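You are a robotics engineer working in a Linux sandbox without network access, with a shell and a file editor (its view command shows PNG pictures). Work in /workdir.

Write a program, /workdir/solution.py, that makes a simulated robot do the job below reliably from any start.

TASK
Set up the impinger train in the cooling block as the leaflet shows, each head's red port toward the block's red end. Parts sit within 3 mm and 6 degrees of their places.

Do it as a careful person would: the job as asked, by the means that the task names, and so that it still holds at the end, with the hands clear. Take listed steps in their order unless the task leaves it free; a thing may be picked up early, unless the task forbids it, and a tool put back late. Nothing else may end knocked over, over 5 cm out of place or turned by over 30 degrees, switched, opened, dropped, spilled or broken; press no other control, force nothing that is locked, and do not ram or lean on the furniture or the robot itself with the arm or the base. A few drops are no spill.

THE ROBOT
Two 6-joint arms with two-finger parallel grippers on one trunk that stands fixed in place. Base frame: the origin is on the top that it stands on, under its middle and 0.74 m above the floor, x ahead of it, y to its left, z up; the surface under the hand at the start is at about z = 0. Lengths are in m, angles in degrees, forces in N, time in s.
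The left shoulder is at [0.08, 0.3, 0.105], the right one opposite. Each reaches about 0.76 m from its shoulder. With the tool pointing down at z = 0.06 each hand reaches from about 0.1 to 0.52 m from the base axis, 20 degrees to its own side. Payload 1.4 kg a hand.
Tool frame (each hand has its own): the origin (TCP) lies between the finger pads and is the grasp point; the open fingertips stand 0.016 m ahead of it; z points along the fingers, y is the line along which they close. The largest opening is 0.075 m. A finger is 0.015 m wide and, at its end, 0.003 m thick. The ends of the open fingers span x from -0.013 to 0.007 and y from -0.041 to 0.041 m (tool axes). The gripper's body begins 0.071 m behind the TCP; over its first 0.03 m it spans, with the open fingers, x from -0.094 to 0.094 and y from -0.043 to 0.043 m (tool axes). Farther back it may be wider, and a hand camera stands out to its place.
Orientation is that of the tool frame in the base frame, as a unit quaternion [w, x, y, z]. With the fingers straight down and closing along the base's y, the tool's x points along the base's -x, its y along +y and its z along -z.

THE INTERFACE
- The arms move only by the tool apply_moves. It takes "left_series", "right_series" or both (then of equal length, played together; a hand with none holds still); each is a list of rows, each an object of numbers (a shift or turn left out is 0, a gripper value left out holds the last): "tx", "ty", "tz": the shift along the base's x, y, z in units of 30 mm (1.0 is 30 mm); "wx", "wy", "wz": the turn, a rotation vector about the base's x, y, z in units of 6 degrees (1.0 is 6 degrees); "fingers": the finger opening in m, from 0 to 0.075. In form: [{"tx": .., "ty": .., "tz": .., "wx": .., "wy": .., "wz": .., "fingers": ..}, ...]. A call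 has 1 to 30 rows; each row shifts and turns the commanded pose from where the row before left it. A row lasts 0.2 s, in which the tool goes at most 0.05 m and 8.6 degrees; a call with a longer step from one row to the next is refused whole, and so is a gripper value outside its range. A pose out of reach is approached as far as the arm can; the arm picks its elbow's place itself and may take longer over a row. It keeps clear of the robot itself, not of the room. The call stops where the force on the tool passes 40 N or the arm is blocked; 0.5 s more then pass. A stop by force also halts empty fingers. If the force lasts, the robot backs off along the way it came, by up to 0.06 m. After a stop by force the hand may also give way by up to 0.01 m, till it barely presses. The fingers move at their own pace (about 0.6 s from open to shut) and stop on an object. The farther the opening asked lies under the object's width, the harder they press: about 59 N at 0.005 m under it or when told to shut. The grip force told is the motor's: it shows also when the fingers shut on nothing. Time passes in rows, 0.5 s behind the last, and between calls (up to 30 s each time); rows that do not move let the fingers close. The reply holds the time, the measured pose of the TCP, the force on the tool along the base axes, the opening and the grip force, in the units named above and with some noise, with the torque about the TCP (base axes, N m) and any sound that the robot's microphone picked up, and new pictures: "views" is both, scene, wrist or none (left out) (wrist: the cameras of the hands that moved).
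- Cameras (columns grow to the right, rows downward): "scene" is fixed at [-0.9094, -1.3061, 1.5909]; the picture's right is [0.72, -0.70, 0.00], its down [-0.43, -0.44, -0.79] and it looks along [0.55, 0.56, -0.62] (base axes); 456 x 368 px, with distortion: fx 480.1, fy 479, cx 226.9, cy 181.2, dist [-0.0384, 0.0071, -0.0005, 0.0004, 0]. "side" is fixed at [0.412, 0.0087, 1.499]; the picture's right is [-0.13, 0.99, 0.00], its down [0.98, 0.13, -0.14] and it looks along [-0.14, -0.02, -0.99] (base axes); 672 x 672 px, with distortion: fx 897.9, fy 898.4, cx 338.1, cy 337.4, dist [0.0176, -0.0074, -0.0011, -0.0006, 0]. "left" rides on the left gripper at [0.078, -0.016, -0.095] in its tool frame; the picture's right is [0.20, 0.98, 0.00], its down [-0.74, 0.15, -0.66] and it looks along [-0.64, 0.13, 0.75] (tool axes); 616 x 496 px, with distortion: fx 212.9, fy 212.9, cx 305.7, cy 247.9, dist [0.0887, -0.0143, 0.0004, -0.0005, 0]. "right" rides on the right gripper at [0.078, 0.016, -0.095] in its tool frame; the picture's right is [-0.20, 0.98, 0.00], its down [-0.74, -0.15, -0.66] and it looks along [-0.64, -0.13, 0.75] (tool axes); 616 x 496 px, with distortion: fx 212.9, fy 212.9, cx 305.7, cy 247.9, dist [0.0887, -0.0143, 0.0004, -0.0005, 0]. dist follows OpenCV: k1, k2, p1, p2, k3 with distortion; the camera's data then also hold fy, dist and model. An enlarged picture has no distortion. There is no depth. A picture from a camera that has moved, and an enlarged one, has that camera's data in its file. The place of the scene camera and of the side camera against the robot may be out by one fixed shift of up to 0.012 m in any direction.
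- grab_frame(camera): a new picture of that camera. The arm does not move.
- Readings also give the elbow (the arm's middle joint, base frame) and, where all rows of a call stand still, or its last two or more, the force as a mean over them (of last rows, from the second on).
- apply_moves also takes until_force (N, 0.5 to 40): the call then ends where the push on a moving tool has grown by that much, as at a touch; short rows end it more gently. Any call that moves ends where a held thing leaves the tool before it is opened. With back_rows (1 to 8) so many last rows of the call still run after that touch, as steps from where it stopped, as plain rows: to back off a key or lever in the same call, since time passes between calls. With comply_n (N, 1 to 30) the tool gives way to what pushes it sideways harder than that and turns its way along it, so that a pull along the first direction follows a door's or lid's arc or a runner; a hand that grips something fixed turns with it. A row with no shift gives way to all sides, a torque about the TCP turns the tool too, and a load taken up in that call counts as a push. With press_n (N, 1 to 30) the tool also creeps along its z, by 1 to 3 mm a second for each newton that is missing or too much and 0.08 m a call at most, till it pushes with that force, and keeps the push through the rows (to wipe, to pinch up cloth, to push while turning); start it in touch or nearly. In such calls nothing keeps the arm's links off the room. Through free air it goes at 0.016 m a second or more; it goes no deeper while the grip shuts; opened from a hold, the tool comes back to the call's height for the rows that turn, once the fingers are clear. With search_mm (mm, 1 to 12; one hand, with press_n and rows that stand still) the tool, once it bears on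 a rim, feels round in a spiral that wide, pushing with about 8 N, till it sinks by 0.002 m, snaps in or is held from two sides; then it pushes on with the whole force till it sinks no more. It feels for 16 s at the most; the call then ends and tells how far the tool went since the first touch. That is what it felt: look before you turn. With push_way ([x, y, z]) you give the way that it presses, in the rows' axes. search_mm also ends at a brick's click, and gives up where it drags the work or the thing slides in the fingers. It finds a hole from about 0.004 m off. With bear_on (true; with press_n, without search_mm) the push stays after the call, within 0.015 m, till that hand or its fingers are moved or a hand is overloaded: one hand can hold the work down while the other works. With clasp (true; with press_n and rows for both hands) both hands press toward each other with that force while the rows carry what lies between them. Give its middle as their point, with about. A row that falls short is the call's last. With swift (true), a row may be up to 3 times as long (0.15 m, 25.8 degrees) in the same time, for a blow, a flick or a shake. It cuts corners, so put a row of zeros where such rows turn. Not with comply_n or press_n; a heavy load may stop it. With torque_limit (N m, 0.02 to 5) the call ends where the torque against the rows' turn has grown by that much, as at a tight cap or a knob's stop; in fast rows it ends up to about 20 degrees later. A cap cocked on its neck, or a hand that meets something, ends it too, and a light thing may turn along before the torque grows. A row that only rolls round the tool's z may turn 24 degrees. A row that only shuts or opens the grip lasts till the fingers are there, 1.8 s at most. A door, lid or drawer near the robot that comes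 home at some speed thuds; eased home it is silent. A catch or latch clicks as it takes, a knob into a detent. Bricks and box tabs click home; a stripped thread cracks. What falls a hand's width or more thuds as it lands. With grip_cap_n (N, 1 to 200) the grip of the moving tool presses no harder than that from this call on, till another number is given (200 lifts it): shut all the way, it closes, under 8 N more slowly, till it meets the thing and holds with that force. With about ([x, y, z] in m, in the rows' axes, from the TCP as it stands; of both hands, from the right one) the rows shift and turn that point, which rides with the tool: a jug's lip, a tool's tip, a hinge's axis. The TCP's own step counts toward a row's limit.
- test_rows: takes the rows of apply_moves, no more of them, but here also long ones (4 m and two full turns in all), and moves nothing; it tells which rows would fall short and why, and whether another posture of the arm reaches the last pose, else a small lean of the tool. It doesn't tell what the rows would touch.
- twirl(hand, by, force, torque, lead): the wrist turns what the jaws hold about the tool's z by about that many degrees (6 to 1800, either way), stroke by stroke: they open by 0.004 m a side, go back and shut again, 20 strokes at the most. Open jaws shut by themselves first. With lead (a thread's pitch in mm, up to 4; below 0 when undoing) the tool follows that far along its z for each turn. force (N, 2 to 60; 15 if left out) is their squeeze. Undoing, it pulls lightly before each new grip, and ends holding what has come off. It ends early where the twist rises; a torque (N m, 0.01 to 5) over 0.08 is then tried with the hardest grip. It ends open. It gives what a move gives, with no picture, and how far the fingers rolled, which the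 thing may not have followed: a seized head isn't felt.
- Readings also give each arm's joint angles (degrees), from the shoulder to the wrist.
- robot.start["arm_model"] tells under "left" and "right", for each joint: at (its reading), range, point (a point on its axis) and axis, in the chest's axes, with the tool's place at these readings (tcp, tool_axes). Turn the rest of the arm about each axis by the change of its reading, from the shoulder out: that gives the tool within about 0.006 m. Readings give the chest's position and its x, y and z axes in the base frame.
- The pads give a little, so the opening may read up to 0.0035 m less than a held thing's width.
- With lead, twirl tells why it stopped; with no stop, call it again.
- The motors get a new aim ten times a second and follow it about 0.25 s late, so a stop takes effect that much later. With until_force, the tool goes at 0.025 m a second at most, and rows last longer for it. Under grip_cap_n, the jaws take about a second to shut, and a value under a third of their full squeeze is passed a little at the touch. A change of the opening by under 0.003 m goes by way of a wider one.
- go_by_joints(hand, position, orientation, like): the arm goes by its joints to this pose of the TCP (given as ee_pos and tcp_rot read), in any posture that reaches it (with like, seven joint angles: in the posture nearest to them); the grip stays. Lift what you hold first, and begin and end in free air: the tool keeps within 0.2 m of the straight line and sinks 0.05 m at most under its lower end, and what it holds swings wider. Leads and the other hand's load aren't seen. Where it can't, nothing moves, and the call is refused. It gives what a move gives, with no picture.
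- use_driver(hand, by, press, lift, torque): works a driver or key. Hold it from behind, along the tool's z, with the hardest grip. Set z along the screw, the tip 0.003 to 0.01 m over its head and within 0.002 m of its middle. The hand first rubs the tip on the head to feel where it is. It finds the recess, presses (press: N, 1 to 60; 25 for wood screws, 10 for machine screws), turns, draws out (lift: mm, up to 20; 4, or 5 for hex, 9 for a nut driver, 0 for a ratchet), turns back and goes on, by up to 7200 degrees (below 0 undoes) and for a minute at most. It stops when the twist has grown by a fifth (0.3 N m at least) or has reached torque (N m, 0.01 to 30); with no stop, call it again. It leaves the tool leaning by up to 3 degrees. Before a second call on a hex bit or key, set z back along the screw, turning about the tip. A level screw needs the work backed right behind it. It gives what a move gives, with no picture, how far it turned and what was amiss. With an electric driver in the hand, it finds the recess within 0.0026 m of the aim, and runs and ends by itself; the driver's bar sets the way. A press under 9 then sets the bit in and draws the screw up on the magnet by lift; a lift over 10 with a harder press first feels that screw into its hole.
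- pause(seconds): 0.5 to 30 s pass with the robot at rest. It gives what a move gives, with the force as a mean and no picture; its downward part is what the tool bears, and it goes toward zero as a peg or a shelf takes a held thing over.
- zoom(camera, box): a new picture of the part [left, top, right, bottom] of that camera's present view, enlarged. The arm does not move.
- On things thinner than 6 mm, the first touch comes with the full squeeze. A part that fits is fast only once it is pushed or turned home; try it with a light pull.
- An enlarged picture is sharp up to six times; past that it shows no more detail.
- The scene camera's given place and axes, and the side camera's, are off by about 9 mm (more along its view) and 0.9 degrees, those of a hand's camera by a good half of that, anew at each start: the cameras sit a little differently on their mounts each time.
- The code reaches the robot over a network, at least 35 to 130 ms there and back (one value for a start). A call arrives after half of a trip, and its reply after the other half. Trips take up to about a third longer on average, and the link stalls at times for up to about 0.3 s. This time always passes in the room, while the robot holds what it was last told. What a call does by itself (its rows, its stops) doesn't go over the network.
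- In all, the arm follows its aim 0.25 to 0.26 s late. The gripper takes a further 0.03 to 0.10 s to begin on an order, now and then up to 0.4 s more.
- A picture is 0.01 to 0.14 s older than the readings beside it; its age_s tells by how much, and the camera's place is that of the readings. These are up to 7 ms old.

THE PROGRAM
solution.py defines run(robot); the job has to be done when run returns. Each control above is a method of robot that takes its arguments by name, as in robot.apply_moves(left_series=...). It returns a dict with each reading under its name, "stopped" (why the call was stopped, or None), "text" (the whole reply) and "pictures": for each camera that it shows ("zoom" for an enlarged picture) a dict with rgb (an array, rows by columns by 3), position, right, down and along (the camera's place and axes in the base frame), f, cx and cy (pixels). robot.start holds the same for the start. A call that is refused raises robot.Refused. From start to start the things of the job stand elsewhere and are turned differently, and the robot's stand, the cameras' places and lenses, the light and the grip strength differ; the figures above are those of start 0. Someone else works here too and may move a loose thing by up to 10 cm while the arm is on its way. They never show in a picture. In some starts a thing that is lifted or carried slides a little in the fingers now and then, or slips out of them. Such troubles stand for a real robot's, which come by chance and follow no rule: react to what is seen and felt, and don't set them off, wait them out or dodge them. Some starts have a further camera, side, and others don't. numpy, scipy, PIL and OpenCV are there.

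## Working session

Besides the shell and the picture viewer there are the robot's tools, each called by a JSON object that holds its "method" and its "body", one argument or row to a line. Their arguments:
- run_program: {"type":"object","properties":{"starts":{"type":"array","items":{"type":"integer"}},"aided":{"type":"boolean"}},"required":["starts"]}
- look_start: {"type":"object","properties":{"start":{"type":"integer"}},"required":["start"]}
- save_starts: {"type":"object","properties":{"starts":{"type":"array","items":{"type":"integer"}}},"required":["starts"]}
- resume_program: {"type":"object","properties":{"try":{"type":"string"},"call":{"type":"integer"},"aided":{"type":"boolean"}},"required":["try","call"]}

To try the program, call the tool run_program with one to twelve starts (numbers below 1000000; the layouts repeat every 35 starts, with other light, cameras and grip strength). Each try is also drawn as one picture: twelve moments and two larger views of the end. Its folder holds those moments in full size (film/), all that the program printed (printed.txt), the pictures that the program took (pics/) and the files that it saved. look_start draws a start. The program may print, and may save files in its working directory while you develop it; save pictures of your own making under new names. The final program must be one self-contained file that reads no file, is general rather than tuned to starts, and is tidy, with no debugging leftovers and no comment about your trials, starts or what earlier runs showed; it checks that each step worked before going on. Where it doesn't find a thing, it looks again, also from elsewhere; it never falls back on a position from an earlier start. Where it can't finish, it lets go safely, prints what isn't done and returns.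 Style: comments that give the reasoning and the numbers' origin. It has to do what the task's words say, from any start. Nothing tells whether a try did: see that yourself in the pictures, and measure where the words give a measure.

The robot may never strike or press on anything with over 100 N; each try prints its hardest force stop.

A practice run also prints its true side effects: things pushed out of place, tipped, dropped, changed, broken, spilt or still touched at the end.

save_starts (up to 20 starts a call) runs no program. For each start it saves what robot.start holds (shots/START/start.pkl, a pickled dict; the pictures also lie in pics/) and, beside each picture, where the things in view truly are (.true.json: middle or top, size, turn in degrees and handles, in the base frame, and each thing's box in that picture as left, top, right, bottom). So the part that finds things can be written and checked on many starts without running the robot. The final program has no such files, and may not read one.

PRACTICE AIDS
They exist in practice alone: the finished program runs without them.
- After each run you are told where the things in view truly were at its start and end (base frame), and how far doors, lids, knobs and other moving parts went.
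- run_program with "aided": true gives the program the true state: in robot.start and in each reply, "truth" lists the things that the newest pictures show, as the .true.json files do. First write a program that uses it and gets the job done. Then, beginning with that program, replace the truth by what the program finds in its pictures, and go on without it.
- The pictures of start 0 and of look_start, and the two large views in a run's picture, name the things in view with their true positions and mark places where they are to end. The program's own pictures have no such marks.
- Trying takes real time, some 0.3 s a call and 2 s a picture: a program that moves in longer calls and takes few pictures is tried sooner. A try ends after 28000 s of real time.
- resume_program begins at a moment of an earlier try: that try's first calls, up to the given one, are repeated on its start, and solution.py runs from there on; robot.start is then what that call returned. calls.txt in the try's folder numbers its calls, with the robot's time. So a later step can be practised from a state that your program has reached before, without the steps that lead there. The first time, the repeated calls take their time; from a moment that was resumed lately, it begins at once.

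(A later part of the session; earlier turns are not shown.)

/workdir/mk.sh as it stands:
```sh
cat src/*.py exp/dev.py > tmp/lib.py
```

{"method": "run_program", "body": {
  "starts": [1,5,8,9,12,14,15,16,17,18]
}}

```text
start 1: the program ran to its end; ended at 1779 s after 1069 calls; force stops 0; side effects: none; picture: runs/017_start1/film.png
truly, at the start (base frame, m): impinger bottle middle [0.232, 0.165, 0.053], turned -162.0 degrees; impinger bottle middle [0.129, -0.181, 0.053], turned -16.0 degrees; impinger bottle middle [0.466, -0.143, 0.053], turned 174.0 degrees; impinger bottle middle [0.157, -0.109, 0.053], turned 64.0 degrees; impinger head middle [0.466, -0.32, 0.012], turned -61.0 degrees; impinger head middle [0.318, -0.093, 0.018], turned 172.0 degrees; impinger head middle [0.119, -0.519, 0.018], turned -79.0 degrees; impinger head middle [0.354, -0.578, 0.018], turned 77.0 degrees; bridge tube middle [0.304, -0.311, 0.024], turned -131.0 degrees; bridge tube middle [0.429, 0.038, 0.024], turned -172.0 degrees; bridge tube middle [0.325, -0.005, 0.024], turned 116.0 degrees; inlet nozzle middle [0.482, -0.196, 0.008], turned 132.0 degrees; outlet nipple middle [0.496, 0.103, 0.021], turned -7.0 degrees; display board middle [0.367, 0.375, 0.007], turned -90.0 degrees; air pump middle [0.445, 0.425, 0.022], turned 0.0 degrees; battery cell middle [0.283, 0.385, 0.016], turned 90.0 degrees
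truly, at the end (base frame, m): impinger bottle middle [0.375, -0.105, 0.059], turned 158.0 degrees; impinger bottle middle [0.375, -0.175, 0.059], turned -64.0 degrees; impinger bottle middle [0.375, -0.245, 0.059], turned 137.0 degrees; impinger bottle middle [0.375, -0.315, 0.059], turned -29.0 degrees; impinger head middle [0.375, -0.245, 0.079], turned -89.0 degrees; impinger head middle [0.376, -0.315, 0.079], turned -92.0 degrees; impinger head middle [0.375, -0.105, 0.079], turned -89.0 degrees; impinger head middle [0.375, -0.174, 0.079], turned -90.0 degrees; bridge tube middle [0.375, -0.21, 0.144], turned -89.0 degrees; bridge tube middle [0.376, -0.28, 0.144], turned -90.0 degrees; bridge tube middle [0.375, -0.139, 0.144], turned 90.0 degrees; inlet nozzle middle [0.375, -0.095, 0.141], turned -113.0 degrees; outlet nipple middle [0.376, -0.325, 0.141], turned -112.0 degrees; head stand middle [0.277, -0.475, 0.048], turned -2.0 degrees; fittings block middle [0.25, -0.21, 0.01], turned -90.0 degrees; leaflet middle [0.612, -0.238, 0.133], turned -90.0 degrees
out of time
set up 3

start 5: the program ran to its end; ended at 819 s after 568 calls; force stops 0; side effects: im bridge0 is still touched; picture: runs/017_start5/film.png
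truly, at the start (base frame, m): impinger bottle middle [0.429, 0.018, 0.053], turned -9.0 degrees; impinger bottle middle [0.31, -0.113, 0.053], turned 84.0 degrees; impinger bottle middle [0.315, 0.051, 0.053], turned 53.0 degrees; impinger bottle middle [0.321, -0.198, 0.053], turned 65.0 degrees; impinger head middle [0.427, -0.213, 0.018], turned 15.0 degrees; impinger head middle [0.506, -0.469, 0.018], turned 7.0 degrees; impinger head middle [0.182, -0.33, 0.016], turned 113.0 degrees; impinger head middle [0.488, -0.333, 0.018], turned -60.0 degrees; bridge tube middle [0.147, 0.07, 0.024], turned 156.0 degrees; bridge tube middle [0.168, -0.247, 0.024], turned -37.0 degrees; bridge tube middle [0.145, -0.471, 0.024], turned -58.0 degrees; inlet nozzle middle [0.311, -0.255, 0.021], turned -65.0 degrees; outlet nipple middle [0.19, -0.15, 0.021], turned -159.0 degrees; display board middle [0.367, 0.375, 0.007], turned -90.0 degrees; air pump middle [0.445, 0.425, 0.022], turned 0.0 degrees; battery cell middle [0.283, 0.385, 0.016], turned 90.0 degrees
truly, at the end (base frame, m): impinger bottle middle [0.375, -0.175, 0.059], turned -44.0 degrees; impinger bottle middle [0.375, -0.105, 0.059], turned 57.0 degrees; impinger bottle middle [0.375, -0.245, 0.059], turned 25.0 degrees; impinger bottle middle [0.375, -0.315, 0.059], turned -1.0 degrees; impinger head middle [0.376, -0.245, 0.079], turned -90.0 degrees; impinger head middle [0.376, -0.314, 0.079], turned -90.0 degrees; impinger head middle [0.375, -0.175, 0.079], turned -76.0 degrees; impinger head middle [0.373, -0.097, 0.089], turned 14.0 degrees; bridge tube middle [0.375, -0.14, 0.167], turned -90.0 degrees; bridge tube middle [0.168, -0.247, 0.024], turned -37.0 degrees; bridge tube middle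 [0.145, -0.471, 0.024], turned -58.0 degrees; inlet nozzle middle [0.311, -0.255, 0.021], turned -65.0 degrees; outlet nipple middle [0.19, -0.15, 0.021], turned -159.0 degrees; fittings block middle [0.25, -0.21, 0.01], turned -90.0 degrees; leaflet middle [0.608, -0.144, 0.133], turned -84.0 degrees; battery cell middle [0.247, 0.385, 0.016], turned -90.0 degrees
gave up the place of the bridge is not to be seen
set up 8

start 8: the program ran to its end; ended at 322 s after 207 calls; force stops 0; side effects: none; picture: runs/017_start8/film.png
truly, at the start (base frame, m): impinger bottle middle [0.45, 0.253, 0.053], turned -52.0 degrees; impinger bottle middle [0.266, 0.289, 0.053], turned -132.0 degrees; impinger bottle middle [0.315, 0.364, 0.053], turned -41.0 degrees; impinger bottle middle [0.309, 0.03, 0.053], turned 163.0 degrees; impinger head middle [0.459, 0.029, 0.011], turned -65.0 degrees; impinger head middle [0.441, -0.385, 0.018], turned -31.0 degrees; impinger head middle [0.167, -0.222, 0.018], turned -114.0 degrees; impinger head middle [0.283, -0.238, 0.024], turned 19.0 degrees; bridge tube middle [0.499, 0.34, 0.024], turned 47.0 degrees; bridge tube middle [0.488, -0.113, 0.024], turned 97.0 degrees; bridge tube middle [0.095, 0.095, 0.024], turned 69.0 degrees; inlet nozzle middle [0.291, -0.026, 0.021], turned 54.0 degrees; outlet nipple middle [0.356, 0.281, 0.021], turned -128.0 degrees; head stand middle [0.313, -0.297, 0.048], turned 1.0 degrees; display board middle [0.367, 0.575, 0.007], turned -90.0 degrees; battery cell middle [0.283, 0.585, 0.016], turned 90.0 degrees
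truly, at the end (base frame, m): impinger bottle middle [0.45, 0.253, 0.053], turned -52.0 degrees; impinger bottle middle [0.375, 0.095, 0.059], turned 167.0 degrees; impinger bottle middle [0.315, 0.364, 0.053], turned -41.0 degrees; impinger bottle middle [0.309, 0.03, 0.053], turned 163.0 degrees; impinger head middle [0.314, 0.2, 0.018], turned -30.0 degrees; impinger head middle [0.441, -0.385, 0.018], turned -31.0 degrees; impinger head middle [0.167, -0.222, 0.018], turned -114.0 degrees; impinger head middle [0.283, -0.238, 0.024], turned 19.0 degrees; bridge tube middle [0.499, 0.34, 0.024], turned 47.0 degrees; bridge tube middle [0.488, -0.113, 0.024], turned 97.0 degrees; bridge tube middle [0.095, 0.095, 0.024], turned 69.0 degrees; inlet nozzle middle [0.291, -0.026, 0.021], turned 54.0 degrees; outlet nipple middle [0.356, 0.281, 0.021], turned -128.0 degrees; fittings block middle [0.222, -0.029, 0.01], turned -89.0 degrees; head stand middle [0.313, -0.297, 0.048], turned 1.0 degrees; leaflet middle [0.633, 0.037, 0.133], turned -89.0 degrees
gave up the blue bottle was not where it had been
set up 1

start 9: the program ran to its end; ended at 1201 s after 852 calls; force stops 0; side effects: none; picture: runs/017_start9/film.png
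truly, at the start (base frame, m): impinger bottle middle [0.305, -0.108, 0.053], turned -1.0 degrees; impinger bottle middle [0.316, -0.247, 0.053], turned 59.0 degrees; impinger bottle middle [0.112, 0.038, 0.053], turned 2.0 degrees; impinger bottle middle [0.433, 0.057, 0.053], turned 32.0 degrees; impinger head middle [0.312, -0.595, 0.018], turned 82.0 degrees; impinger head middle [0.384, -0.602, 0.018], turned 4.0 degrees; impinger head middle [0.522, -0.517, 0.018], turned 54.0 degrees; impinger head middle [0.162, -0.37, 0.018], turned -79.0 degrees; bridge tube middle [0.141, -0.121, 0.024], turned 25.0 degrees; bridge tube middle [0.462, -0.209, 0.024], turned -126.0 degrees; bridge tube middle [0.125, -0.476, 0.024], turned -81.0 degrees; inlet nozzle middle [0.307, 0.038, 0.021], turned 67.0 degrees; outlet nipple middle [0.213, 0.027, 0.021], turned -117.0 degrees; display board middle [0.367, 0.375, 0.007], turned -90.0 degrees; air pump middle [0.445, 0.425, 0.022], turned 0.0 degrees; battery cell middle [0.283, 0.385, 0.016], turned 90.0 degrees
truly, at the end (base frame, m): impinger bottle middle [0.375, -0.105, 0.059], turned 31.0 degrees; impinger bottle middle [0.375, -0.175, 0.059], turned 101.0 degrees; impinger bottle middle [0.375, -0.245, 0.059], turned -63.0 degrees; impinger bottle middle [0.375, -0.315, 0.059], turned -43.0 degrees; impinger head middle [0.376, -0.175, 0.079], turned -90.0 degrees; impinger head middle [0.375, -0.246, 0.079], turned -90.0 degrees; impinger head middle [0.375, -0.315, 0.079], turned -90.0 degrees; impinger head middle [0.376, -0.105, 0.079], turned -90.0 degrees; bridge tube middle [0.376, -0.139, 0.144], turned 90.0 degrees; bridge tube middle [0.376, -0.21, 0.144], turned 90.0 degrees; bridge tube middle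 [0.375, -0.281, 0.144], turned -90.0 degrees; inlet nozzle middle [0.376, -0.094, 0.141], turned 44.0 degrees; outlet nipple middle [0.375, -0.326, 0.141], turned 154.0 degrees; head stand middle [0.367, -0.523, 0.048], turned -8.0 degrees; battery cell middle [0.247, 0.385, 0.016], turned -90.0 degrees; cell block middle [0.265, 0.385, 0.011], turned -90.0 degrees
set up 13

start 12: the program ran to its end; ended at 976 s after 571 calls; force stops 0; side effects: none; picture: runs/017_start12/film.png
truly, at the start (base frame, m): impinger bottle middle [0.144, -0.139, 0.053], turned -86.0 degrees; impinger bottle middle [0.366, 0.265, 0.053], turned -118.0 degrees; impinger bottle middle [0.253, 0.159, 0.053], turned 49.0 degrees; impinger bottle middle [0.311, -0.058, 0.053], turned -165.0 degrees; impinger head middle [0.316, -0.134, 0.031], turned -17.0 degrees; impinger head middle [0.449, -0.338, 0.018], turned 111.0 degrees; impinger head middle [0.475, -0.202, 0.018], turned -24.0 degrees; impinger head middle [0.449, -0.435, 0.018], turned 102.0 degrees; bridge tube middle [0.135, -0.211, 0.024], turned -121.0 degrees; bridge tube middle [0.456, -0.097, 0.024], turned 102.0 degrees; bridge tube middle [0.139, -0.441, 0.024], turned -39.0 degrees; inlet nozzle middle [0.43, 0.067, 0.021], turned 4.0 degrees; outlet nipple middle [0.25, -0.049, 0.029], turned -156.0 degrees; head stand middle [0.362, -0.379, 0.048], turned 4.0 degrees; display board middle [0.367, 0.475, 0.007], turned -90.0 degrees; battery cell middle [0.283, 0.485, 0.016], turned 90.0 degrees
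truly, at the end (base frame, m): impinger bottle middle [0.375, -0.005, 0.059], turned -125.0 degrees; impinger bottle middle [0.375, -0.075, 0.059], turned -66.0 degrees; impinger bottle middle [0.375, -0.145, 0.059], turned -64.0 degrees; impinger bottle middle [0.375, -0.215, 0.059], turned 114.0 degrees; impinger head middle [0.375, -0.076, 0.079], turned -90.0 degrees; impinger head middle [0.241, 0.098, 0.018], turned -92.0 degrees; impinger head middle [0.375, -0.004, 0.079], turned -89.0 degrees; impinger head middle [0.376, -0.145, 0.079], turned -90.0 degrees; bridge tube middle [0.135, -0.211, 0.024], turned -121.0 degrees; bridge tube middle [0.456, -0.097, 0.024], turned 102.0 degrees; bridge tube middle [0.139, -0.441, 0.024], turned -39.0 degrees; inlet nozzle middle [0.43, 0.067, 0.021], turned 4.0 degrees; outlet nipple middle [0.25, -0.049, 0.029], turned -156.0 degrees; fittings block middle [0.25, -0.11, 0.01], turned -90.0 degrees; head stand middle [0.362, -0.379, 0.048], turned 4.0 degrees; battery cell middle [0.247, 0.485, 0.016], turned -90.0 degrees
gave up the head lies otherwise than it seemed
set up 7

start 14: the program ran to its end; ended at 383 s after 291 calls; force stops 0; side effects: im bottle3 is still touched; picture: runs/017_start14/film.png
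truly, at the start (base frame, m): impinger bottle middle [0.223, 0.173, 0.053], turned -22.0 degrees; impinger bottle middle [0.455, 0.213, 0.053], turned -56.0 degrees; impinger bottle middle [0.389, 0.216, 0.053], turned -112.0 degrees; impinger bottle middle [0.17, 0.053, 0.053], turned -67.0 degrees; impinger head middle [0.518, -0.38, 0.018], turned 167.0 degrees; impinger head middle [0.315, -0.48, 0.018], turned 96.0 degrees; impinger head middle [0.175, -0.406, 0.018], turned 171.0 degrees; impinger head middle [0.446, -0.058, 0.018], turned 168.0 degrees; bridge tube middle [0.395, 0.076, 0.007], turned -128.0 degrees; bridge tube middle [0.397, -0.236, 0.031], turned 125.0 degrees; bridge tube middle [0.128, -0.132, 0.024], turned -166.0 degrees; inlet nozzle middle [0.335, -0.035, 0.021], turned -155.0 degrees; outlet nipple middle [0.336, 0.138, 0.021], turned 118.0 degrees; head stand middle [0.335, -0.38, 0.048], turned 0.0 degrees; display board middle [0.367, 0.475, 0.007], turned -90.0 degrees; battery cell middle [0.283, 0.485, 0.016], turned 90.0 degrees
truly, at the end (base frame, m): impinger bottle middle [0.375, -0.005, 0.059], turned -69.0 degrees; impinger bottle middle [0.375, -0.075, 0.059], turned -34.0 degrees; impinger bottle middle [0.375, -0.145, 0.059], turned -113.0 degrees; impinger bottle middle [0.395, -0.212, 0.125], turned -93.0 degrees; impinger head middle [0.518, -0.38, 0.018], turned 167.0 degrees; impinger head middle [0.315, -0.48, 0.018], turned 96.0 degrees; impinger head middle [0.175, -0.406, 0.018], turned 171.0 degrees; impinger head middle [0.446, -0.058, 0.018], turned 168.0 degrees; bridge tube middle [0.395, 0.076, 0.007], turned -128.0 degrees; bridge tube middle [0.472, -0.149, 0.006], turned 118.0 degrees; bridge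 tube middle [0.128, -0.132, 0.024], turned -166.0 degrees; inlet nozzle middle [0.335, -0.035, 0.021], turned -155.0 degrees; outlet nipple middle [0.336, 0.138, 0.021], turned 118.0 degrees; leaflet middle [0.625, -0.026, 0.133], turned -88.0 degrees; head stand middle [0.335, -0.38, 0.048], turned 0.0 degrees; fittings block middle [0.25, -0.11, 0.01], turned -90.0 degrees
gave up the orange bottle could not be measured against its place
set up 3

start 15: the program ran to its end; ended at 1125 s after 786 calls; force stops 0; side effects: none; picture: runs/017_start15/film.png
truly, at the start (base frame, m): impinger bottle middle [0.348, 0.017, 0.053], turned -109.0 degrees; impinger bottle middle [0.245, 0.17, 0.053], turned 46.0 degrees; impinger bottle middle [0.395, 0.11, 0.053], turned -84.0 degrees; impinger bottle middle [0.184, -0.111, 0.053], turned 112.0 degrees; impinger head middle [0.396, -0.372, 0.024], turned 38.0 degrees; impinger head middle [0.181, -0.294, 0.017], turned 84.0 degrees; impinger head middle [0.185, -0.498, 0.018], turned 99.0 degrees; impinger head middle [0.319, -0.141, 0.018], turned -10.0 degrees; bridge tube middle [0.44, -0.105, 0.024], turned 116.0 degrees; bridge tube middle [0.166, -0.02, 0.024], turned -174.0 degrees; bridge tube middle [0.413, -0.518, 0.024], turned -73.0 degrees; inlet nozzle middle [0.325, -0.033, 0.008], turned -107.0 degrees; outlet nipple middle [0.178, -0.189, 0.021], turned -51.0 degrees; head stand middle [0.335, -0.43, 0.048], turned 0.0 degrees; display board middle [0.367, 0.425, 0.007], turned -90.0 degrees; battery cell middle [0.283, 0.435, 0.016], turned 90.0 degrees
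truly, at the end (base frame, m): impinger bottle middle [0.375, -0.055, 0.059], turned -36.0 degrees; impinger bottle middle [0.375, -0.125, 0.059], turned -18.0 degrees; impinger bottle middle [0.375, -0.195, 0.059], turned -157.0 degrees; impinger bottle middle [0.375, -0.265, 0.059], turned 87.0 degrees; impinger head middle [0.376, -0.265, 0.079], turned -90.0 degrees; impinger head middle [0.375, -0.055, 0.079], turned -91.0 degrees; impinger head middle [0.375, -0.125, 0.079], turned -90.0 degrees; impinger head middle [0.374, -0.195, 0.079], turned -91.0 degrees; bridge tube middle [0.375, -0.091, 0.144], turned -91.0 degrees; bridge tube middle [0.375, -0.159, 0.144], turned 90.0 degrees; bridge tube middle [0.375, -0.23, 0.144], turned -89.0 degrees; inlet nozzle middle [0.376, -0.045, 0.141], turned 92.0 degrees; outlet nipple middle [0.376, -0.275, 0.141], turned -60.0 degrees; battery cell middle [0.247, 0.435, 0.016], turned -90.0 degrees; cell block middle [0.265, 0.435, 0.011], turned -90.0 degrees; battery cell middle [0.283, 0.435, 0.016], turned 90.0 degrees
set up 13

start 16: the program ran to its end; ended at 634 s after 420 calls; force stops 0; side effects: none; picture: runs/017_start16/film.png
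truly, at the start (base frame, m): impinger bottle middle [0.187, -0.13, 0.053], turned 160.0 degrees; impinger bottle middle [0.413, 0.058, 0.053], turned 121.0 degrees; impinger bottle middle [0.107, 0.057, 0.053], turned 34.0 degrees; impinger bottle middle [0.386, 0.13, 0.053], turned 118.0 degrees; impinger head middle [0.221, -0.392, 0.018], turned -54.0 degrees; impinger head middle [0.479, -0.356, 0.018], turned 173.0 degrees; impinger head middle [0.316, -0.333, 0.018], turned -6.0 degrees; impinger head middle [0.502, 0.025, 0.049], turned 13.0 degrees; bridge tube middle [0.315, 0.191, 0.024], turned -57.0 degrees; bridge tube middle [0.154, -0.031, 0.024], turned 93.0 degrees; bridge tube middle [0.278, 0.083, 0.024], turned -91.0 degrees; inlet nozzle middle [0.301, -0.52, 0.021], turned 148.0 degrees; outlet nipple middle [0.164, -0.185, 0.021], turned -142.0 degrees; head stand middle [0.335, -0.43, 0.048], turned 0.0 degrees; display board middle [0.367, 0.425, 0.007], turned -90.0 degrees; battery cell middle [0.283, 0.435, 0.016], turned 90.0 degrees
truly, at the end (base frame, m): impinger bottle middle [0.375, -0.055, 0.059], turned 138.0 degrees; impinger bottle middle [0.375, -0.125, 0.059], turned 132.0 degrees; impinger bottle middle [0.375, -0.195, 0.059], turned -38.0 degrees; impinger bottle middle [0.375, -0.265, 0.059], turned 109.0 degrees; impinger head middle [0.221, -0.392, 0.018], turned -54.0 degrees; impinger head middle [0.375, -0.055, 0.079], turned -90.0 degrees; impinger head middle [0.316, -0.333, 0.018], turned -6.0 degrees; impinger head middle [0.204, 0.139, 0.018], turned 90.0 degrees; bridge tube middle [0.315, 0.191, 0.024], turned -57.0 degrees; bridge tube middle [0.154, -0.031, 0.024], turned 93.0 degrees; bridge tube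 middle [0.278, 0.083, 0.024], turned -91.0 degrees; inlet nozzle middle [0.301, -0.52, 0.021], turned 148.0 degrees; outlet nipple middle [0.164, -0.185, 0.021], turned -142.0 degrees; head stand middle [0.335, -0.43, 0.048], turned 0.0 degrees; fittings block middle [0.25, -0.16, 0.01], turned -90.0 degrees; battery cell middle [0.247, 0.435, 0.016], turned -90.0 degrees
gave up something holds the left hand back
set up 5

start 17: the program ran to its end; ended at 713 s after 443 calls; force stops 0; side effects: none; picture: runs/017_start17/film.png
truly, at the start (base frame, m): impinger bottle middle [0.307, 0.422, 0.053], turned -106.0 degrees; impinger bottle middle [0.087, 0.147, 0.053], turned -21.0 degrees; impinger bottle middle [0.424, 0.414, 0.053], turned -63.0 degrees; impinger bottle middle [0.362, 0.387, 0.053], turned 173.0 degrees; impinger head middle [0.151, 0.084, 0.018], turned 96.0 degrees; impinger head middle [0.219, -0.266, 0.018], turned 81.0 degrees; impinger head middle [0.408, -0.21, 0.018], turned -84.0 degrees; impinger head middle [0.425, 0.146, 0.018], turned 12.0 degrees; bridge tube middle [0.458, -0.002, 0.024], turned 151.0 degrees; bridge tube middle [0.104, -0.151, 0.024], turned -38.0 degrees; bridge tube middle [0.304, 0.086, 0.024], turned 16.0 degrees; inlet nozzle middle [0.476, 0.054, 0.021], turned -86.0 degrees; outlet nipple middle [0.309, 0.005, 0.021], turned 141.0 degrees; head stand middle [0.394, -0.16, 0.048], turned -8.0 degrees; leaflet middle [0.611, 0.162, 0.133], turned -88.0 degrees; fittings block middle [0.25, 0.09, 0.01], turned -90.0 degrees
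truly, at the end (base frame, m): impinger bottle middle [0.375, 0.195, 0.059], turned -106.0 degrees; impinger bottle middle [0.375, 0.125, 0.059], turned -33.0 degrees; impinger bottle middle [0.375, 0.055, 0.059], turned -125.0 degrees; impinger bottle middle [0.375, -0.015, 0.059], turned -154.0 degrees; impinger head middle [0.375, 0.126, 0.079], turned -91.0 degrees; impinger head middle [0.376, 0.195, 0.079], turned -90.0 degrees; impinger head middle [0.296, 0.468, 0.018], turned 1.0 degrees; impinger head middle [0.425, 0.146, 0.018], turned 12.0 degrees; bridge tube middle [0.18, -0.109, 0.024], turned 90.0 degrees; bridge tube middle [0.104, -0.151, 0.024], turned -38.0 degrees; bridge tube middle [0.304, 0.086, 0.024], turned 16.0 degrees; inlet nozzle middle [0.476, 0.054, 0.021], turned -86.0 degrees; outlet nipple middle [0.309, 0.005, 0.021], turned 141.0 degrees; battery cell middle [0.283, 0.685, 0.016], turned 90.0 degrees; cell block middle [0.265, 0.685, 0.011], turned -90.0 degrees; battery cell middle [0.247, 0.685, 0.016], turned -90.0 degrees
gave up the head lies otherwise than it seemed
set up 6

start 18: the program ran to its end; ended at 1120 s after 787 calls; force stops 0; side effects: none; picture: runs/017_start18/film.png
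truly, at the start (base frame, m): impinger bottle middle [0.254, 0.137, 0.053], turned -91.0 degrees; impinger bottle middle [0.157, 0.029, 0.053], turned 174.0 degrees; impinger bottle middle [0.401, 0.074, 0.053], turned 132.0 degrees; impinger bottle middle [0.312, 0.266, 0.053], turned -115.0 degrees; impinger head middle [0.453, -0.515, 0.018], turned -6.0 degrees; impinger head middle [0.338, -0.189, 0.056], turned 0.0 degrees; impinger head middle [0.21, -0.371, 0.018], turned -49.0 degrees; impinger head middle [0.162, -0.464, 0.018], turned 44.0 degrees; bridge tube middle [0.154, -0.34, 0.024], turned -71.0 degrees; bridge tube middle [0.495, -0.369, 0.024], turned -176.0 degrees; bridge tube middle [0.297, 0.069, 0.024], turned 45.0 degrees; inlet nozzle middle [0.324, -0.188, 0.008], turned 114.0 degrees; outlet nipple middle [0.114, -0.12, 0.021], turned 156.0 degrees; head stand middle [0.342, -0.433, 0.048], turned 2.0 degrees; display board middle [0.367, 0.425, 0.007], turned -90.0 degrees; battery cell middle [0.283, 0.435, 0.016], turned 90.0 degrees
truly, at the end (base frame, m): impinger bottle middle [0.375, -0.125, 0.059], turned -114.0 degrees; impinger bottle middle [0.375, -0.055, 0.059], turned 127.0 degrees; impinger bottle middle [0.375, -0.195, 0.059], turned 74.0 degrees; impinger bottle middle [0.375, -0.265, 0.059], turned 159.0 degrees; impinger head middle [0.376, -0.265, 0.079], turned -90.0 degrees; impinger head middle [0.376, -0.195, 0.079], turned -90.0 degrees; impinger head middle [0.375, -0.054, 0.079], turned -90.0 degrees; impinger head middle [0.375, -0.124, 0.079], turned -89.0 degrees; bridge tube middle [0.376, -0.23, 0.144], turned -90.0 degrees; bridge tube middle [0.376, -0.16, 0.144], turned -90.0 degrees; bridge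 tube middle [0.375, -0.089, 0.144], turned 90.0 degrees; inlet nozzle middle [0.375, -0.044, 0.141], turned -101.0 degrees; outlet nipple middle [0.375, -0.276, 0.141], turned 22.0 degrees; battery cell middle [0.247, 0.435, 0.016], turned -90.0 degrees; battery cell middle [0.283, 0.435, 0.016], turned 90.0 degrees; cell block middle [0.265, 0.435, 0.011], turned -90.0 degrees
set up 13
```

```bash
cd /workdir; wc -l src/*; cat nt.sh; cat build.sh; cat exp/e6.py; ls runs | tail -12
```

```text
   171 src/10_geom.py
   240 src/20_shape.py
   212 src/30_things.py
    60 src/35_body.py
   210 src/40_fit.py
   170 src/45_search.py
   169 src/50_arm.py
   121 src/55_room.py
   404 src/60_bench.py
   259 src/70_plan.py
   389 src/80_job.py
  2405 total
# nt.sh RUN [from to]
grep -v "settle\|block \|adjust\|fixture\|examine" runs/$1/note.txt | sed 's/  */ /g; s/\[ /[/g; s/ False$//' | cut -c1-${4:-220} | sed -n "${2:-1},${3:-999}p"
# usage: build.sh exp/eN.py
(echo "import os; os.environ['OPENBLAS_NUM_THREADS']='1'"; cat src/*.py exp/dev.py $1) > solution.py; sh mk.sh; python3 -c "import solution"
def run(robot):
    robot=Spy(robot,LIMIT)
    job=Job(robot)
    try: job.work()
    except OutOfTime: print('out of time')
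    except Trouble as t: print('gave up',t)
    except Exception:
        import traceback; NOTE('CRASH',traceback.format_exc()); print(traceback.format_exc()[-400:])
    finally:
        NOTE('END',len(job.train)-1); print('set up',len(job.train)-1); bench=job.bench
        pickle.dump((pack(bench.things),[(a.slip,a.chain.foot-a.told.foot,a.mount) for a in bench.arms]),open('things.pkl','wb'))
LIMIT=2600
016_start8
016_start9
017_start1
017_start12
017_start14
017_start15
017_start16
017_start17
017_start18
017_start5
017_start8
017_start9
```

```bash
cd /workdir; cat src/80_job*
```

```text
# ---------------------------------------------------------------------------
# The job
# ---------------------------------------------------------------------------

ASKEW = 4 * DEG  # two thirds of what the task allows, which leaves room for the error of measuring


def sits(part, seat):
    """Whether a part is home and upright. The holes leave only a head free to face any way."""
    return norm(part.pose[:3, 3] - seat[:3, 3]) < 2 * MM and angle_between(part.pose[:3, 2], seat[:3, 2]) < ASKEW


def nearest_alike(body, place):
    """Of the poses in which the body looks the same, the one nearest to a place."""
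    places = body.pose @ (pose(turns(0.5)) if len(body.kind.alike) > 2 else body.kind.alike)
    return places[np.square(places - place).sum((1, 2)).argmin()]


class Job:
    def __init__(self, robot):
        self.bench = Bench(robot)
        self.planner, self.train, self.within_reach = None, [], set()
        self.unfound, self.twists, self.finished = 0, collections.Counter(), False

    # -- Measuring at the hand -----------------------------------------------

    def look_again(self, arm, body, hold):
        """Measure a part that is about to be taken, and whatever the fingers will come close to."""
        bench, camera = self.bench, self.bench.camera_of(arm)
        hand = arm.balls(arm.chain.solve(hold.tool)[0], hold.opening)[Room.ARM:]
        for thing in bench.others(body, *self.train):
            if thing.kind not in (MAST, FOOT_PLATE, LEAFLET) and clearance(hand, [thing]).min() < 8 * MM:
                view = camera.look(around(thing.corners, 10 * MM))
                merit, seen = bench.best_fit([thing.at(thing.pose)], [view], bench.others(thing), 6 * MM) if view else (0, None)
                NOTE("  neighbour", thing.kind.name, merit, seen and gap(thing.pose, seen.pose) / U6, seen and SHOW(view, [seen], "nb", bench.others(thing)))
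                if merit > SURE:
                    thing.pose = seen.pose
        view = camera.look(around(body.corners, 20 * MM))
        views = [view] + bench.views_of([body], 1, 15 * MM, skip=[camera])
        merit, seen = bench.make_out(body.kind, views, body.middle, bench.others(body), body) if view else (0, None)
        NOTE("  again", merit, seen and gap(body.pose, nearest_alike(seen, body.pose)) / U6, seen and [SHOW(v, [seen], "again %.2f" % merit, bench.others(body)) for v in views])
        if merit < 0.8 * SURE:
            if not bench.inspect(body):
                bench.things.remove(body)
            raise Trouble(f"the {body.kind.name} was not where it had been")
        body.pose = nearest_alike(seen, body.pose)

    def refit(self, arm, part, views, likely=()):
        """Fit a part that is in the fingers, where it may have slid or swung about the line of the grip, or in its hole."""
        bench, best, held = self.bench, (0, None), arm.load is part
        frame = arm.tool if held else pose(position=part.middle)
        free = np.array([5, 1.5, 5, 1.5, 10, 1.5] if held else [2, 2, 4, 3, 3, 6])
        axes = np.kron(np.eye(2), frame[:3, :3])
        for spread in (0, 0.6, 1.5, 3):
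            slips = bench.rng.normal(size=(10 if spread else 1, 6)) * free * np.repeat([0.7 * MM, 1.3 * DEG], 3) * spread
            options = [part.at(place) for place in [frame @ nudged(pose(), slip) @ inverse(frame) @ part.pose for slip in slips] + list(likely)]
            result = bench.best_fit(options, views, bench.others(part), 5 * MM, axes @ doubt(free[:3], free[3:]) @ axes.T, tracked=True)
            best = result if result[0] > best[0] + 0.06 else best
            if best[0] > SURE + 0.1 * (spread == 0):
                break
        NOTE("  refit", spread, best[0], best[1] and gap(inverse(frame) @ part.pose, inverse(frame) @ nearest_alike(best[1], part.pose)) / U6, best[1] and len(views) == 1 and SHOW(views[0], [best[1]], "load %.2f" % best[0], bench.others(part)))
        if best[0] > 0.55:
            part.pose = nearest_alike(best[1], part.pose)
            if held:
                arm.grip = inverse(part.pose) @ arm.tool
        return best[0] > 0.55

    def find_load(self, arm):
        view = self.bench.camera_of(arm).look(around(arm.load.corners, 15 * MM))
        return view and self.refit(arm, arm.load, [view])

    def locate(self, view, members):
        """Correct where a picture was taken from, by the members of the train in it. Returns whether it shows them."""
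        start, best = view.pose, (0, view.pose)
        for shift in [np.zeros(3), *around(np.zeros(3), 6 * MM)]:
            view.pose = shifted(start, shift)
            found, _ = fit(members, [view], {view: doubt(3, 0.3)}, self.bench.things, 7 * MM)
            share = np.concatenate([[0], *(edges.agreement() / edges.body.kind.crisp for edges in found)]).mean()
            best = (share, view.pose) if share > best[0] + 0.05 else best
            if best[0] > SURE:
                break
        view.pose, view.share = best[1], best[0]
        return best[0] > 0.45

    def find_facing(self, head, views):
        """Fit how a seated head is turned: a push on its ports or on a corner may have turned it."""
        tie, others = doubt(0.3, [0.1, 0.1, 8]), self.bench.others(head)
        merit, seen = self.bench.best_fit([head.at(head.pose)], views, others, 4 * MM, tie, tracked=True)
        if merit < SURE:
            options = [head.at(head.pose @ pose(axis_rot(2, by * DEG))) for by in range(-75, 76, 15)]
            other_merit, other = self.bench.best_fit(options, views, others, 4 * MM, tie, tracked=True)
            merit, seen = (other_merit, other) if other_merit > merit + 0.15 else (merit, seen)
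        if merit > 0.5:
            head.pose = seen.pose

    def measure(self, arm, part, step):
        """Measure a part against what it goes into, and the arm against both."""
        bench, camera, hosts = self.bench, self.bench.camera_of(arm), step.hosts(self.train)
        points = np.r_[around(part.corners, 6 * MM), around(step.openings(self.train), 0.5 * part.shape.radius + 25 * MM)]
        members = [member for member in self.train if member is not part and member.distance(points).min() < 25 * MM]
        own = camera.look(points)
        arm_in_view = own and inverse(own.pose) @ arm.chain.base
        if not (own and self.locate(own, members)):
            NOTE("  unlocated", own and own.share, own and SHOW(own, [part, *members], "measure", bench.things))
            raise Trouble(f"the place of the {part.kind.name} is not to be seen")
        views = [own] + [view for view in bench.views_of([part], 2, points=points, skip=[camera]) if self.locate(view, members)]
        arm.realign(own.pose @ arm_in_view)
        for host in hosts:
            if host.kind is HEAD:
                self.find_facing(host, views)
        if not self.refit(arm, part, views, [] if arm.load else [pose(part.pose[:3, :3], step.seat(self.train)[:3, 3])]):
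            NOTE("  unmeasured", [v.camera.name + SHOW(v, [part, *members], "measure", bench.things) for v in views])
            raise Trouble(f"the {part.kind.name} could not be measured against its place")
        # A bottle has a third of a millimetre of play in its well, which its top shows fivefold.
        free = {host: doubt([0.7, 0.7, 0.1], [0.3, 0.3, 2]) for host in hosts if host is not bench.block}
        found, _ = fit([part, *members], views, free | {part: doubt(2, 3)} | {view: doubt(3, 0.3) for view in views}, bench.things, 2.5 * MM)
        place = part.pose
        arm.realign(own.pose @ arm_in_view)
        if arm.load:
            part.pose, arm.grip = place, inverse(place) @ arm.tool
        NOTE("  measure", np.array([support(found, body)[0] / body.kind.crisp for body in [part, *hosts]]), np.array([v.share for v in views]), "off", gap(step.seat(self.train), part.pose)[:3] / MM, "tilt %.1f" % (angle_between(part.pose[:3, 2], EZ) / DEG), "arm", gap(inverse(arm.chain.base) @ arm.tool, arm.tool)[:3] / MM, "yaw", np.array([self.planner.askew(h) for h in [part, *hosts] if h.kind is HEAD]) / DEG, " ".join(v.camera.name + SHOW(v, [part, *members], "measure", bench.things) for v in views))

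    def check(self, part, step):
        """Whether a part sits in its place. A no has to hold from several sides; a part that none shows is lost."""
        bench, seen = self.bench, False
        for tries, arm in enumerate(bench.nearest_arms(part.middle) * 2):
            outlook, mouths = bench.camera_of(arm).outlook(), around(step.openings(self.train) + EZ * 15 * MM, 25 * MM)
            in_sight = outlook.holds(outlook.project(mouths)) & ~outlook.blocked(mouths)
            if tries or not in_sight.all() or norm(outlook.eye - part.middle) > 0.35:
                bench.take_vantage(arm, mouths, 0.18, 0.3, [part, *step.hosts(self.train)])
            with contextlib.suppress(Trouble):
                self.measure(arm, part, step)
                seen = True
                if sits(part, step.seat(self.train)):
                    return True
        if not seen:
            bench.things.remove(part)
        return False

    def true_up(self):
        """The holes fix the train better than a picture does: keep only the heads' facing from what was measured."""
        for step, part in zip(STEPS, self.train[1:]):
            part.pose = step.seat(self.train) @ pose(axis_rot(2, self.planner.askew(part) * (part.kind is HEAD)))

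    # -- Taking and leaving --------------------------------------------------

    def approach(self, hold):
        self.planner.spoilt.append(hold.tool)  # till it has worked
        self.bench.travel(hold.arm, hold.arm.chain.solve(hold.arm.chain.backed(hold.tool))[0], hold.opening)

    def close_on(self, body, hold, tool):
        arm = hold.arm
        try:
            arm.settle(arm.chain.backed(tool, 0.75 * BACK_OFF), 1.5 * MM)
            arm.slide(arm.chain.backed(tool, 4 * MM))
            arm.settle(tool, 1 * MM, tries=2)
            arm.set_jaws(0)
            NOTE("  width", arm.opening / MM, gap(tool, arm.tool) / U6)
            if not -4.5 * MM < arm.opening - hold.width < 2.5 * MM:  # the pads give by up to 3.5 mm
                raise Trouble(f"the fingers did not close on the {body.kind.name} as they should")
        except Trouble:
            self.let_go(arm, hold.opening)
            raise

    def let_go(self, arm, opening):
        arm.load = None
        arm.set_jaws(opening)
        arm.slide(arm.chain.backed(arm.tool))

    def take(self, body, hold):
        arm, grip = hold.arm, inverse(body.pose) @ hold.tool
        NOTE("TAKE", body.kind.name, body.middle / MM, arm.side, "cost %.2f w %.0f" % (hold.cost, hold.width / MM), np.round(arm.chain.solve(hold.tool)[0] / DEG), hold.way_out[-1] / MM)
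        self.approach(hold)
        self.look_again(arm, body, hold)
        tool = body.pose @ grip
        change, q = gap(hold.tool, tool), arm.chain.solve(np.array([tool, arm.chain.backed(tool, 0.45 * BACK_OFF)]))[0]
        room = self.bench.room(arm, self.bench.others(body)).for_arm(q, hold.opening)[0].min()
        if norm(change[:3]) > 12 * MM or norm(change[3:]) > 15 * DEG or room < 0:
            raise Trouble(f"the {body.kind.name} lies otherwise than it seemed")
        self.close_on(body, hold, tool)
        arm.load, arm.grip, arm.width = body, inverse(body.pose) @ arm.tool, hold.width
        arm.slide(*shifted(arm.tool, hold.way_out))
        self.find_load(arm)
        self.planner.spoilt.pop()

    def put_down(self, hold):
        arm, part = hold.arm, hold.arm.load
        NOTE("DOWN", part.kind.name, hold.place[:3, 3] / MM, "cost %.2f" % hold.cost, np.round(arm.chain.solve(hold.tool)[0] / DEG))
        self.bench.travel(arm, arm.chain.solve(shifted(hold.tool, hold.way_out[-1]))[0])
        self.find_load(arm)
        arm.settle(shifted(hold.place @ arm.grip, 6 * MM * EZ), 1.5 * MM)
        arm.slide(hold.place @ arm.grip, pace=3 * MM)
        self.let_go(arm, hold.opening)
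        if not self.bench.inspect(part):
            self.bench.things.remove(part)

    def insert(self, hold, step):
        arm, part = hold.arm, hold.arm.load
        facing = inverse(step.seat(self.train)) @ hold.place
        NOTE("INSERT", len(self.train), part.kind.name, "cost %.2f" % hold.cost, "facing %.0f" % (rotvec(facing[:3, :3])[2] / DEG), np.round(arm.chain.solve(hold.tool)[0] / DEG))

        def over_seat(height):
            return step.seat(self.train) @ facing @ pose(position=EZ * height)

        def aim():
            """How far the ends that go into the mouths are to the side of them, and how much the part leans."""
            ends = apply(inverse(over_seat(step.enters)), step.openings(self.train))
            off = (apply(part.pose, ends) - step.openings(self.train)) @ self.train[0].pose[:3, :2]
            return norm(off).max(), angle_between(part.pose[:3, 2], self.train[0].pose[:3, 2])

        self.planner.spoilt.append(hold.tool)
        self.bench.travel(arm, arm.chain.solve(shifted(hold.tool, hold.way_out[-1]))[0])
        self.find_load(arm)
        self.measure(arm, part, step)
        try:
            arm.settle(over_seat(step.clears + 9 * MM) @ arm.grip, 2.5 * MM)
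            for attempt in range(4):
                arm.settle(over_seat(step.enters + 5 * MM) @ arm.grip, 1.2 * MM)
                if attempt % 2 == 0:
                    ends = around(step.openings(self.train) + EZ * 8 * MM, 8 * MM)
                    self.bench.take_vantage(self.bench.other_arm(arm), np.r_[ends, [part.middle]], 0.18, 0.35, [part, *step.hosts(self.train)], helping=True)
                for _ in range(3):
                    self.measure(arm, part, step)
                    NOTE("  aim", aim()[0] / MM, aim()[1] / DEG)
                    close = aim()[0] < 2 * MM and aim()[1] < 2 * DEG
                    arm.settle(over_seat(step.enters + 3 * MM) @ arm.grip, 1 * MM, tries=2)
                    if close:
                        break
                entered = over_seat(step.enters - 7 * MM) @ arm.grip
                arm.wriggle(entered, (1.5 + 0.5 * attempt) * MM, 0.5 * MM)
                NOTE("  in", gap(entered, arm.tool) / U6, DEV["last"][arm.side + "_contact_force"])
                if gap(entered, arm.tool)[2] < 3 * MM:
                    break
            else:
                raise Trouble(f"the {part.kind.name} caught on the rim")
            arm.wriggle(over_seat(-4 * MM) @ arm.grip, 1 * MM, 1.5 * MM)
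        except Trouble:
            arm.slide(shifted(arm.tool, EZ * gap(part.pose, over_seat(step.clears + HOVER))[2]))
            raise
        NOTE("  home", gap(over_seat(0) @ arm.grip, arm.tool) / U6, DEV["last"][arm.side + "_contact_force"], DEV["last"]["text"][-150:].replace("\n", "|") if "sound" in DEV["last"]["text"] else "")
        self.let_go(arm, hold.opening)
        self.measure(arm, part, step)
        if not sits(part, step.seat(self.train)):
            raise Trouble(f"the {part.kind.name} does not sit properly")
        self.planner.spoilt.pop()
        self.train.append(part)

    def turn(self, head, hold):
        """Turn a head where it sits."""
        arm, step, grip = hold.arm, STEPS[self.train.index(head) - 1], inverse(head.pose) @ hold.tool
        NOTE("TURN", self.train.index(head), arm.side, "from %.0f by %.0f cost %.2f w %.0f" % (self.planner.askew(head) / DEG, hold.way_out / DEG, hold.cost, hold.width / MM), np.round(arm.chain.solve(hold.tool)[0] / DEG))
        self.twists[head] += 1
        self.approach(hold)
        self.measure(arm, head, step)
        self.close_on(head, hold, head.pose @ grip)
        try:
            # The fingers have turned the head to suit themselves.
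            angle = hold.way_out + gap(arm.tool @ inverse(grip), hold.place @ pose(axis_rot(2, -hold.way_out)))[5]
            pivot = pose(position=head.pose[:3, 3])
            arc = pivot @ pose(axis_rot(2, np.linspace(0, angle, 2 + int(abs(angle) / (3 * DEG))))) @ inverse(pivot) @ arm.tool
            arm.slide(*arc[1:])
            arm.settle(arc[-1], 1 * MM, tries=2)
        finally:
            head.pose = arm.tool @ inverse(grip)
            self.true_up()
            self.let_go(arm, hold.opening)
        self.measure(arm, head, step)
        self.planner.spoilt.pop()

    # -- What to do next -----------------------------------------------------

    def deliver(self, arm):
        """Put a held part into its place if it is due and can get there, or else on the bench."""
        planner, part, step = self.planner, arm.load, STEPS[len(self.train) - 1]
        if abs(arm.opening - arm.width) > 2 * MM:
            arm.set_jaws(0)
        if arm.opening < 1.5 * MM:
            NOTE("LOST", part.kind.name, part.middle / MM)
            arm.load = None
            arm.set_jaws(20 * MM)
            seat = step.seat(self.train)
            if part.kind is step.kind and norm(gap(part.pose, seat)[:2]) < 10 * MM:
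                part.pose = pose(part.pose[:3, :3], seat[:3, 3])  # it may have dropped into its place
            else:
                self.bench.things.remove(part)
            return
        due = part.kind is step.kind and all(abs(planner.askew(host)) < 3 * ASKEW for host in step.hosts(self.train) if host.kind is HEAD)
        straight = due and cheapest(np.zeros(1), planner.where_it_goes(arm, part, step, held=True))
        if straight and straight.cost < 3:
            return self.insert(straight, step)
        aside = planner.by_way_of_bench(part, step if part.kind is step.kind else planner.last_step_of(part))
        if straight and not (aside and aside.cost + 1 < straight.cost):
            return self.insert(straight, step)
        if not aside:
            raise Trouble(f"there is no place to put the {part.kind.name} down")
        self.put_down(aside)

    def move_aside(self, bodies):
        for body in bodies:
            hold = self.planner.by_way_of_bench(body, self.planner.last_step_of(body))
            if hold:
                self.take(body, hold)
                return True
        return False

    def neighbours(self, parts):
        near = {body: min(body.distance(part.corners).min() for part in parts) for body in self.planner.loose() if body not in parts}
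        return [body for body in sorted(near, key=near.get) if near[body] < 0.1]

    def square_heads(self):
        for head in self.train:
            if head.kind is HEAD and abs(self.planner.askew(head)) > ASKEW and self.twists[head] < 10:
                hold = self.planner.twist(head)
                if hold:
                    self.turn(head, hold)
                    return True
        return False

    def clear_the_way(self):
        """Take one of the parts that lie on the block, or that the growing train would wall in."""
        planner = self.planner
        urgent = [body for body in planner.loose() if body not in self.within_reach and not planner.socket_of(body)
                  and (planner.lies_over_block(body) or planner.will_be_walled_in(body))]
        self.within_reach = set(planner.loose()) - set(urgent)
        return self.move_aside(urgent)

    def fetch_next(self):
        bench, planner, step = self.bench, self.planner, STEPS[len(self.train) - 1]
        parts = [body for body in planner.loose() if body.kind is step.kind]
        if not parts or len(bench.missing()) > self.unfound:
            bench.survey(2)
            self.unfound = len(bench.missing())
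            if not any(body.kind is step.kind for body in planner.loose()):
                raise Trouble(f"no {step.kind.name} is to be found")
            return
        placed_already = [body for body in parts if planner.socket_of(body) is step]
        for part in placed_already:
            if self.check(part, step):
                self.train.append(part)
            if part in self.train or part not in bench.things:
                return
        if self.clear_the_way():
            return
        plan = planner.fetch(placed_already or parts, step)
        if plan:
            self.take(*plan)
        elif not self.move_aside(self.neighbours(parts)):
            raise Trouble(f"there is no way to take a {step.kind.name}")

    def check_train(self):
        """Look at every part once more; the job goes on from the first one that is amiss."""
        for k, (step, part) in enumerate(zip(STEPS, self.train[1:]), 1):
            if not self.check(part, step):
                del self.train[k:]
                return
            self.true_up()
        self.finished = not self.square_heads()

    def go_on(self):
        self.true_up()
        for arm in self.bench.arms:
            if arm.load:
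                return self.deliver(arm)
        if not self.square_heads():
            self.fetch_next() if len(self.train) <= len(STEPS) else self.check_train()

    def work(self):
        self.bench.calibrate()
        self.planner = Planner(self.bench)
        self.train = self.planner.train
        self.carry_on()

    def carry_on(self):
        troubles = collections.Counter()
        for _ in range(160):
            if self.finished:
                break
            try:
                self.go_on()
            except Trouble as trouble:
                NOTE("TROUBLE", trouble)
                troubles[len(self.train)] += 1
                if troubles[len(self.train)] > 4:
                    raise
            SAVE(self)
        for arm in self.bench.arms:
            self.bench.travel(arm, arm.parked)
```

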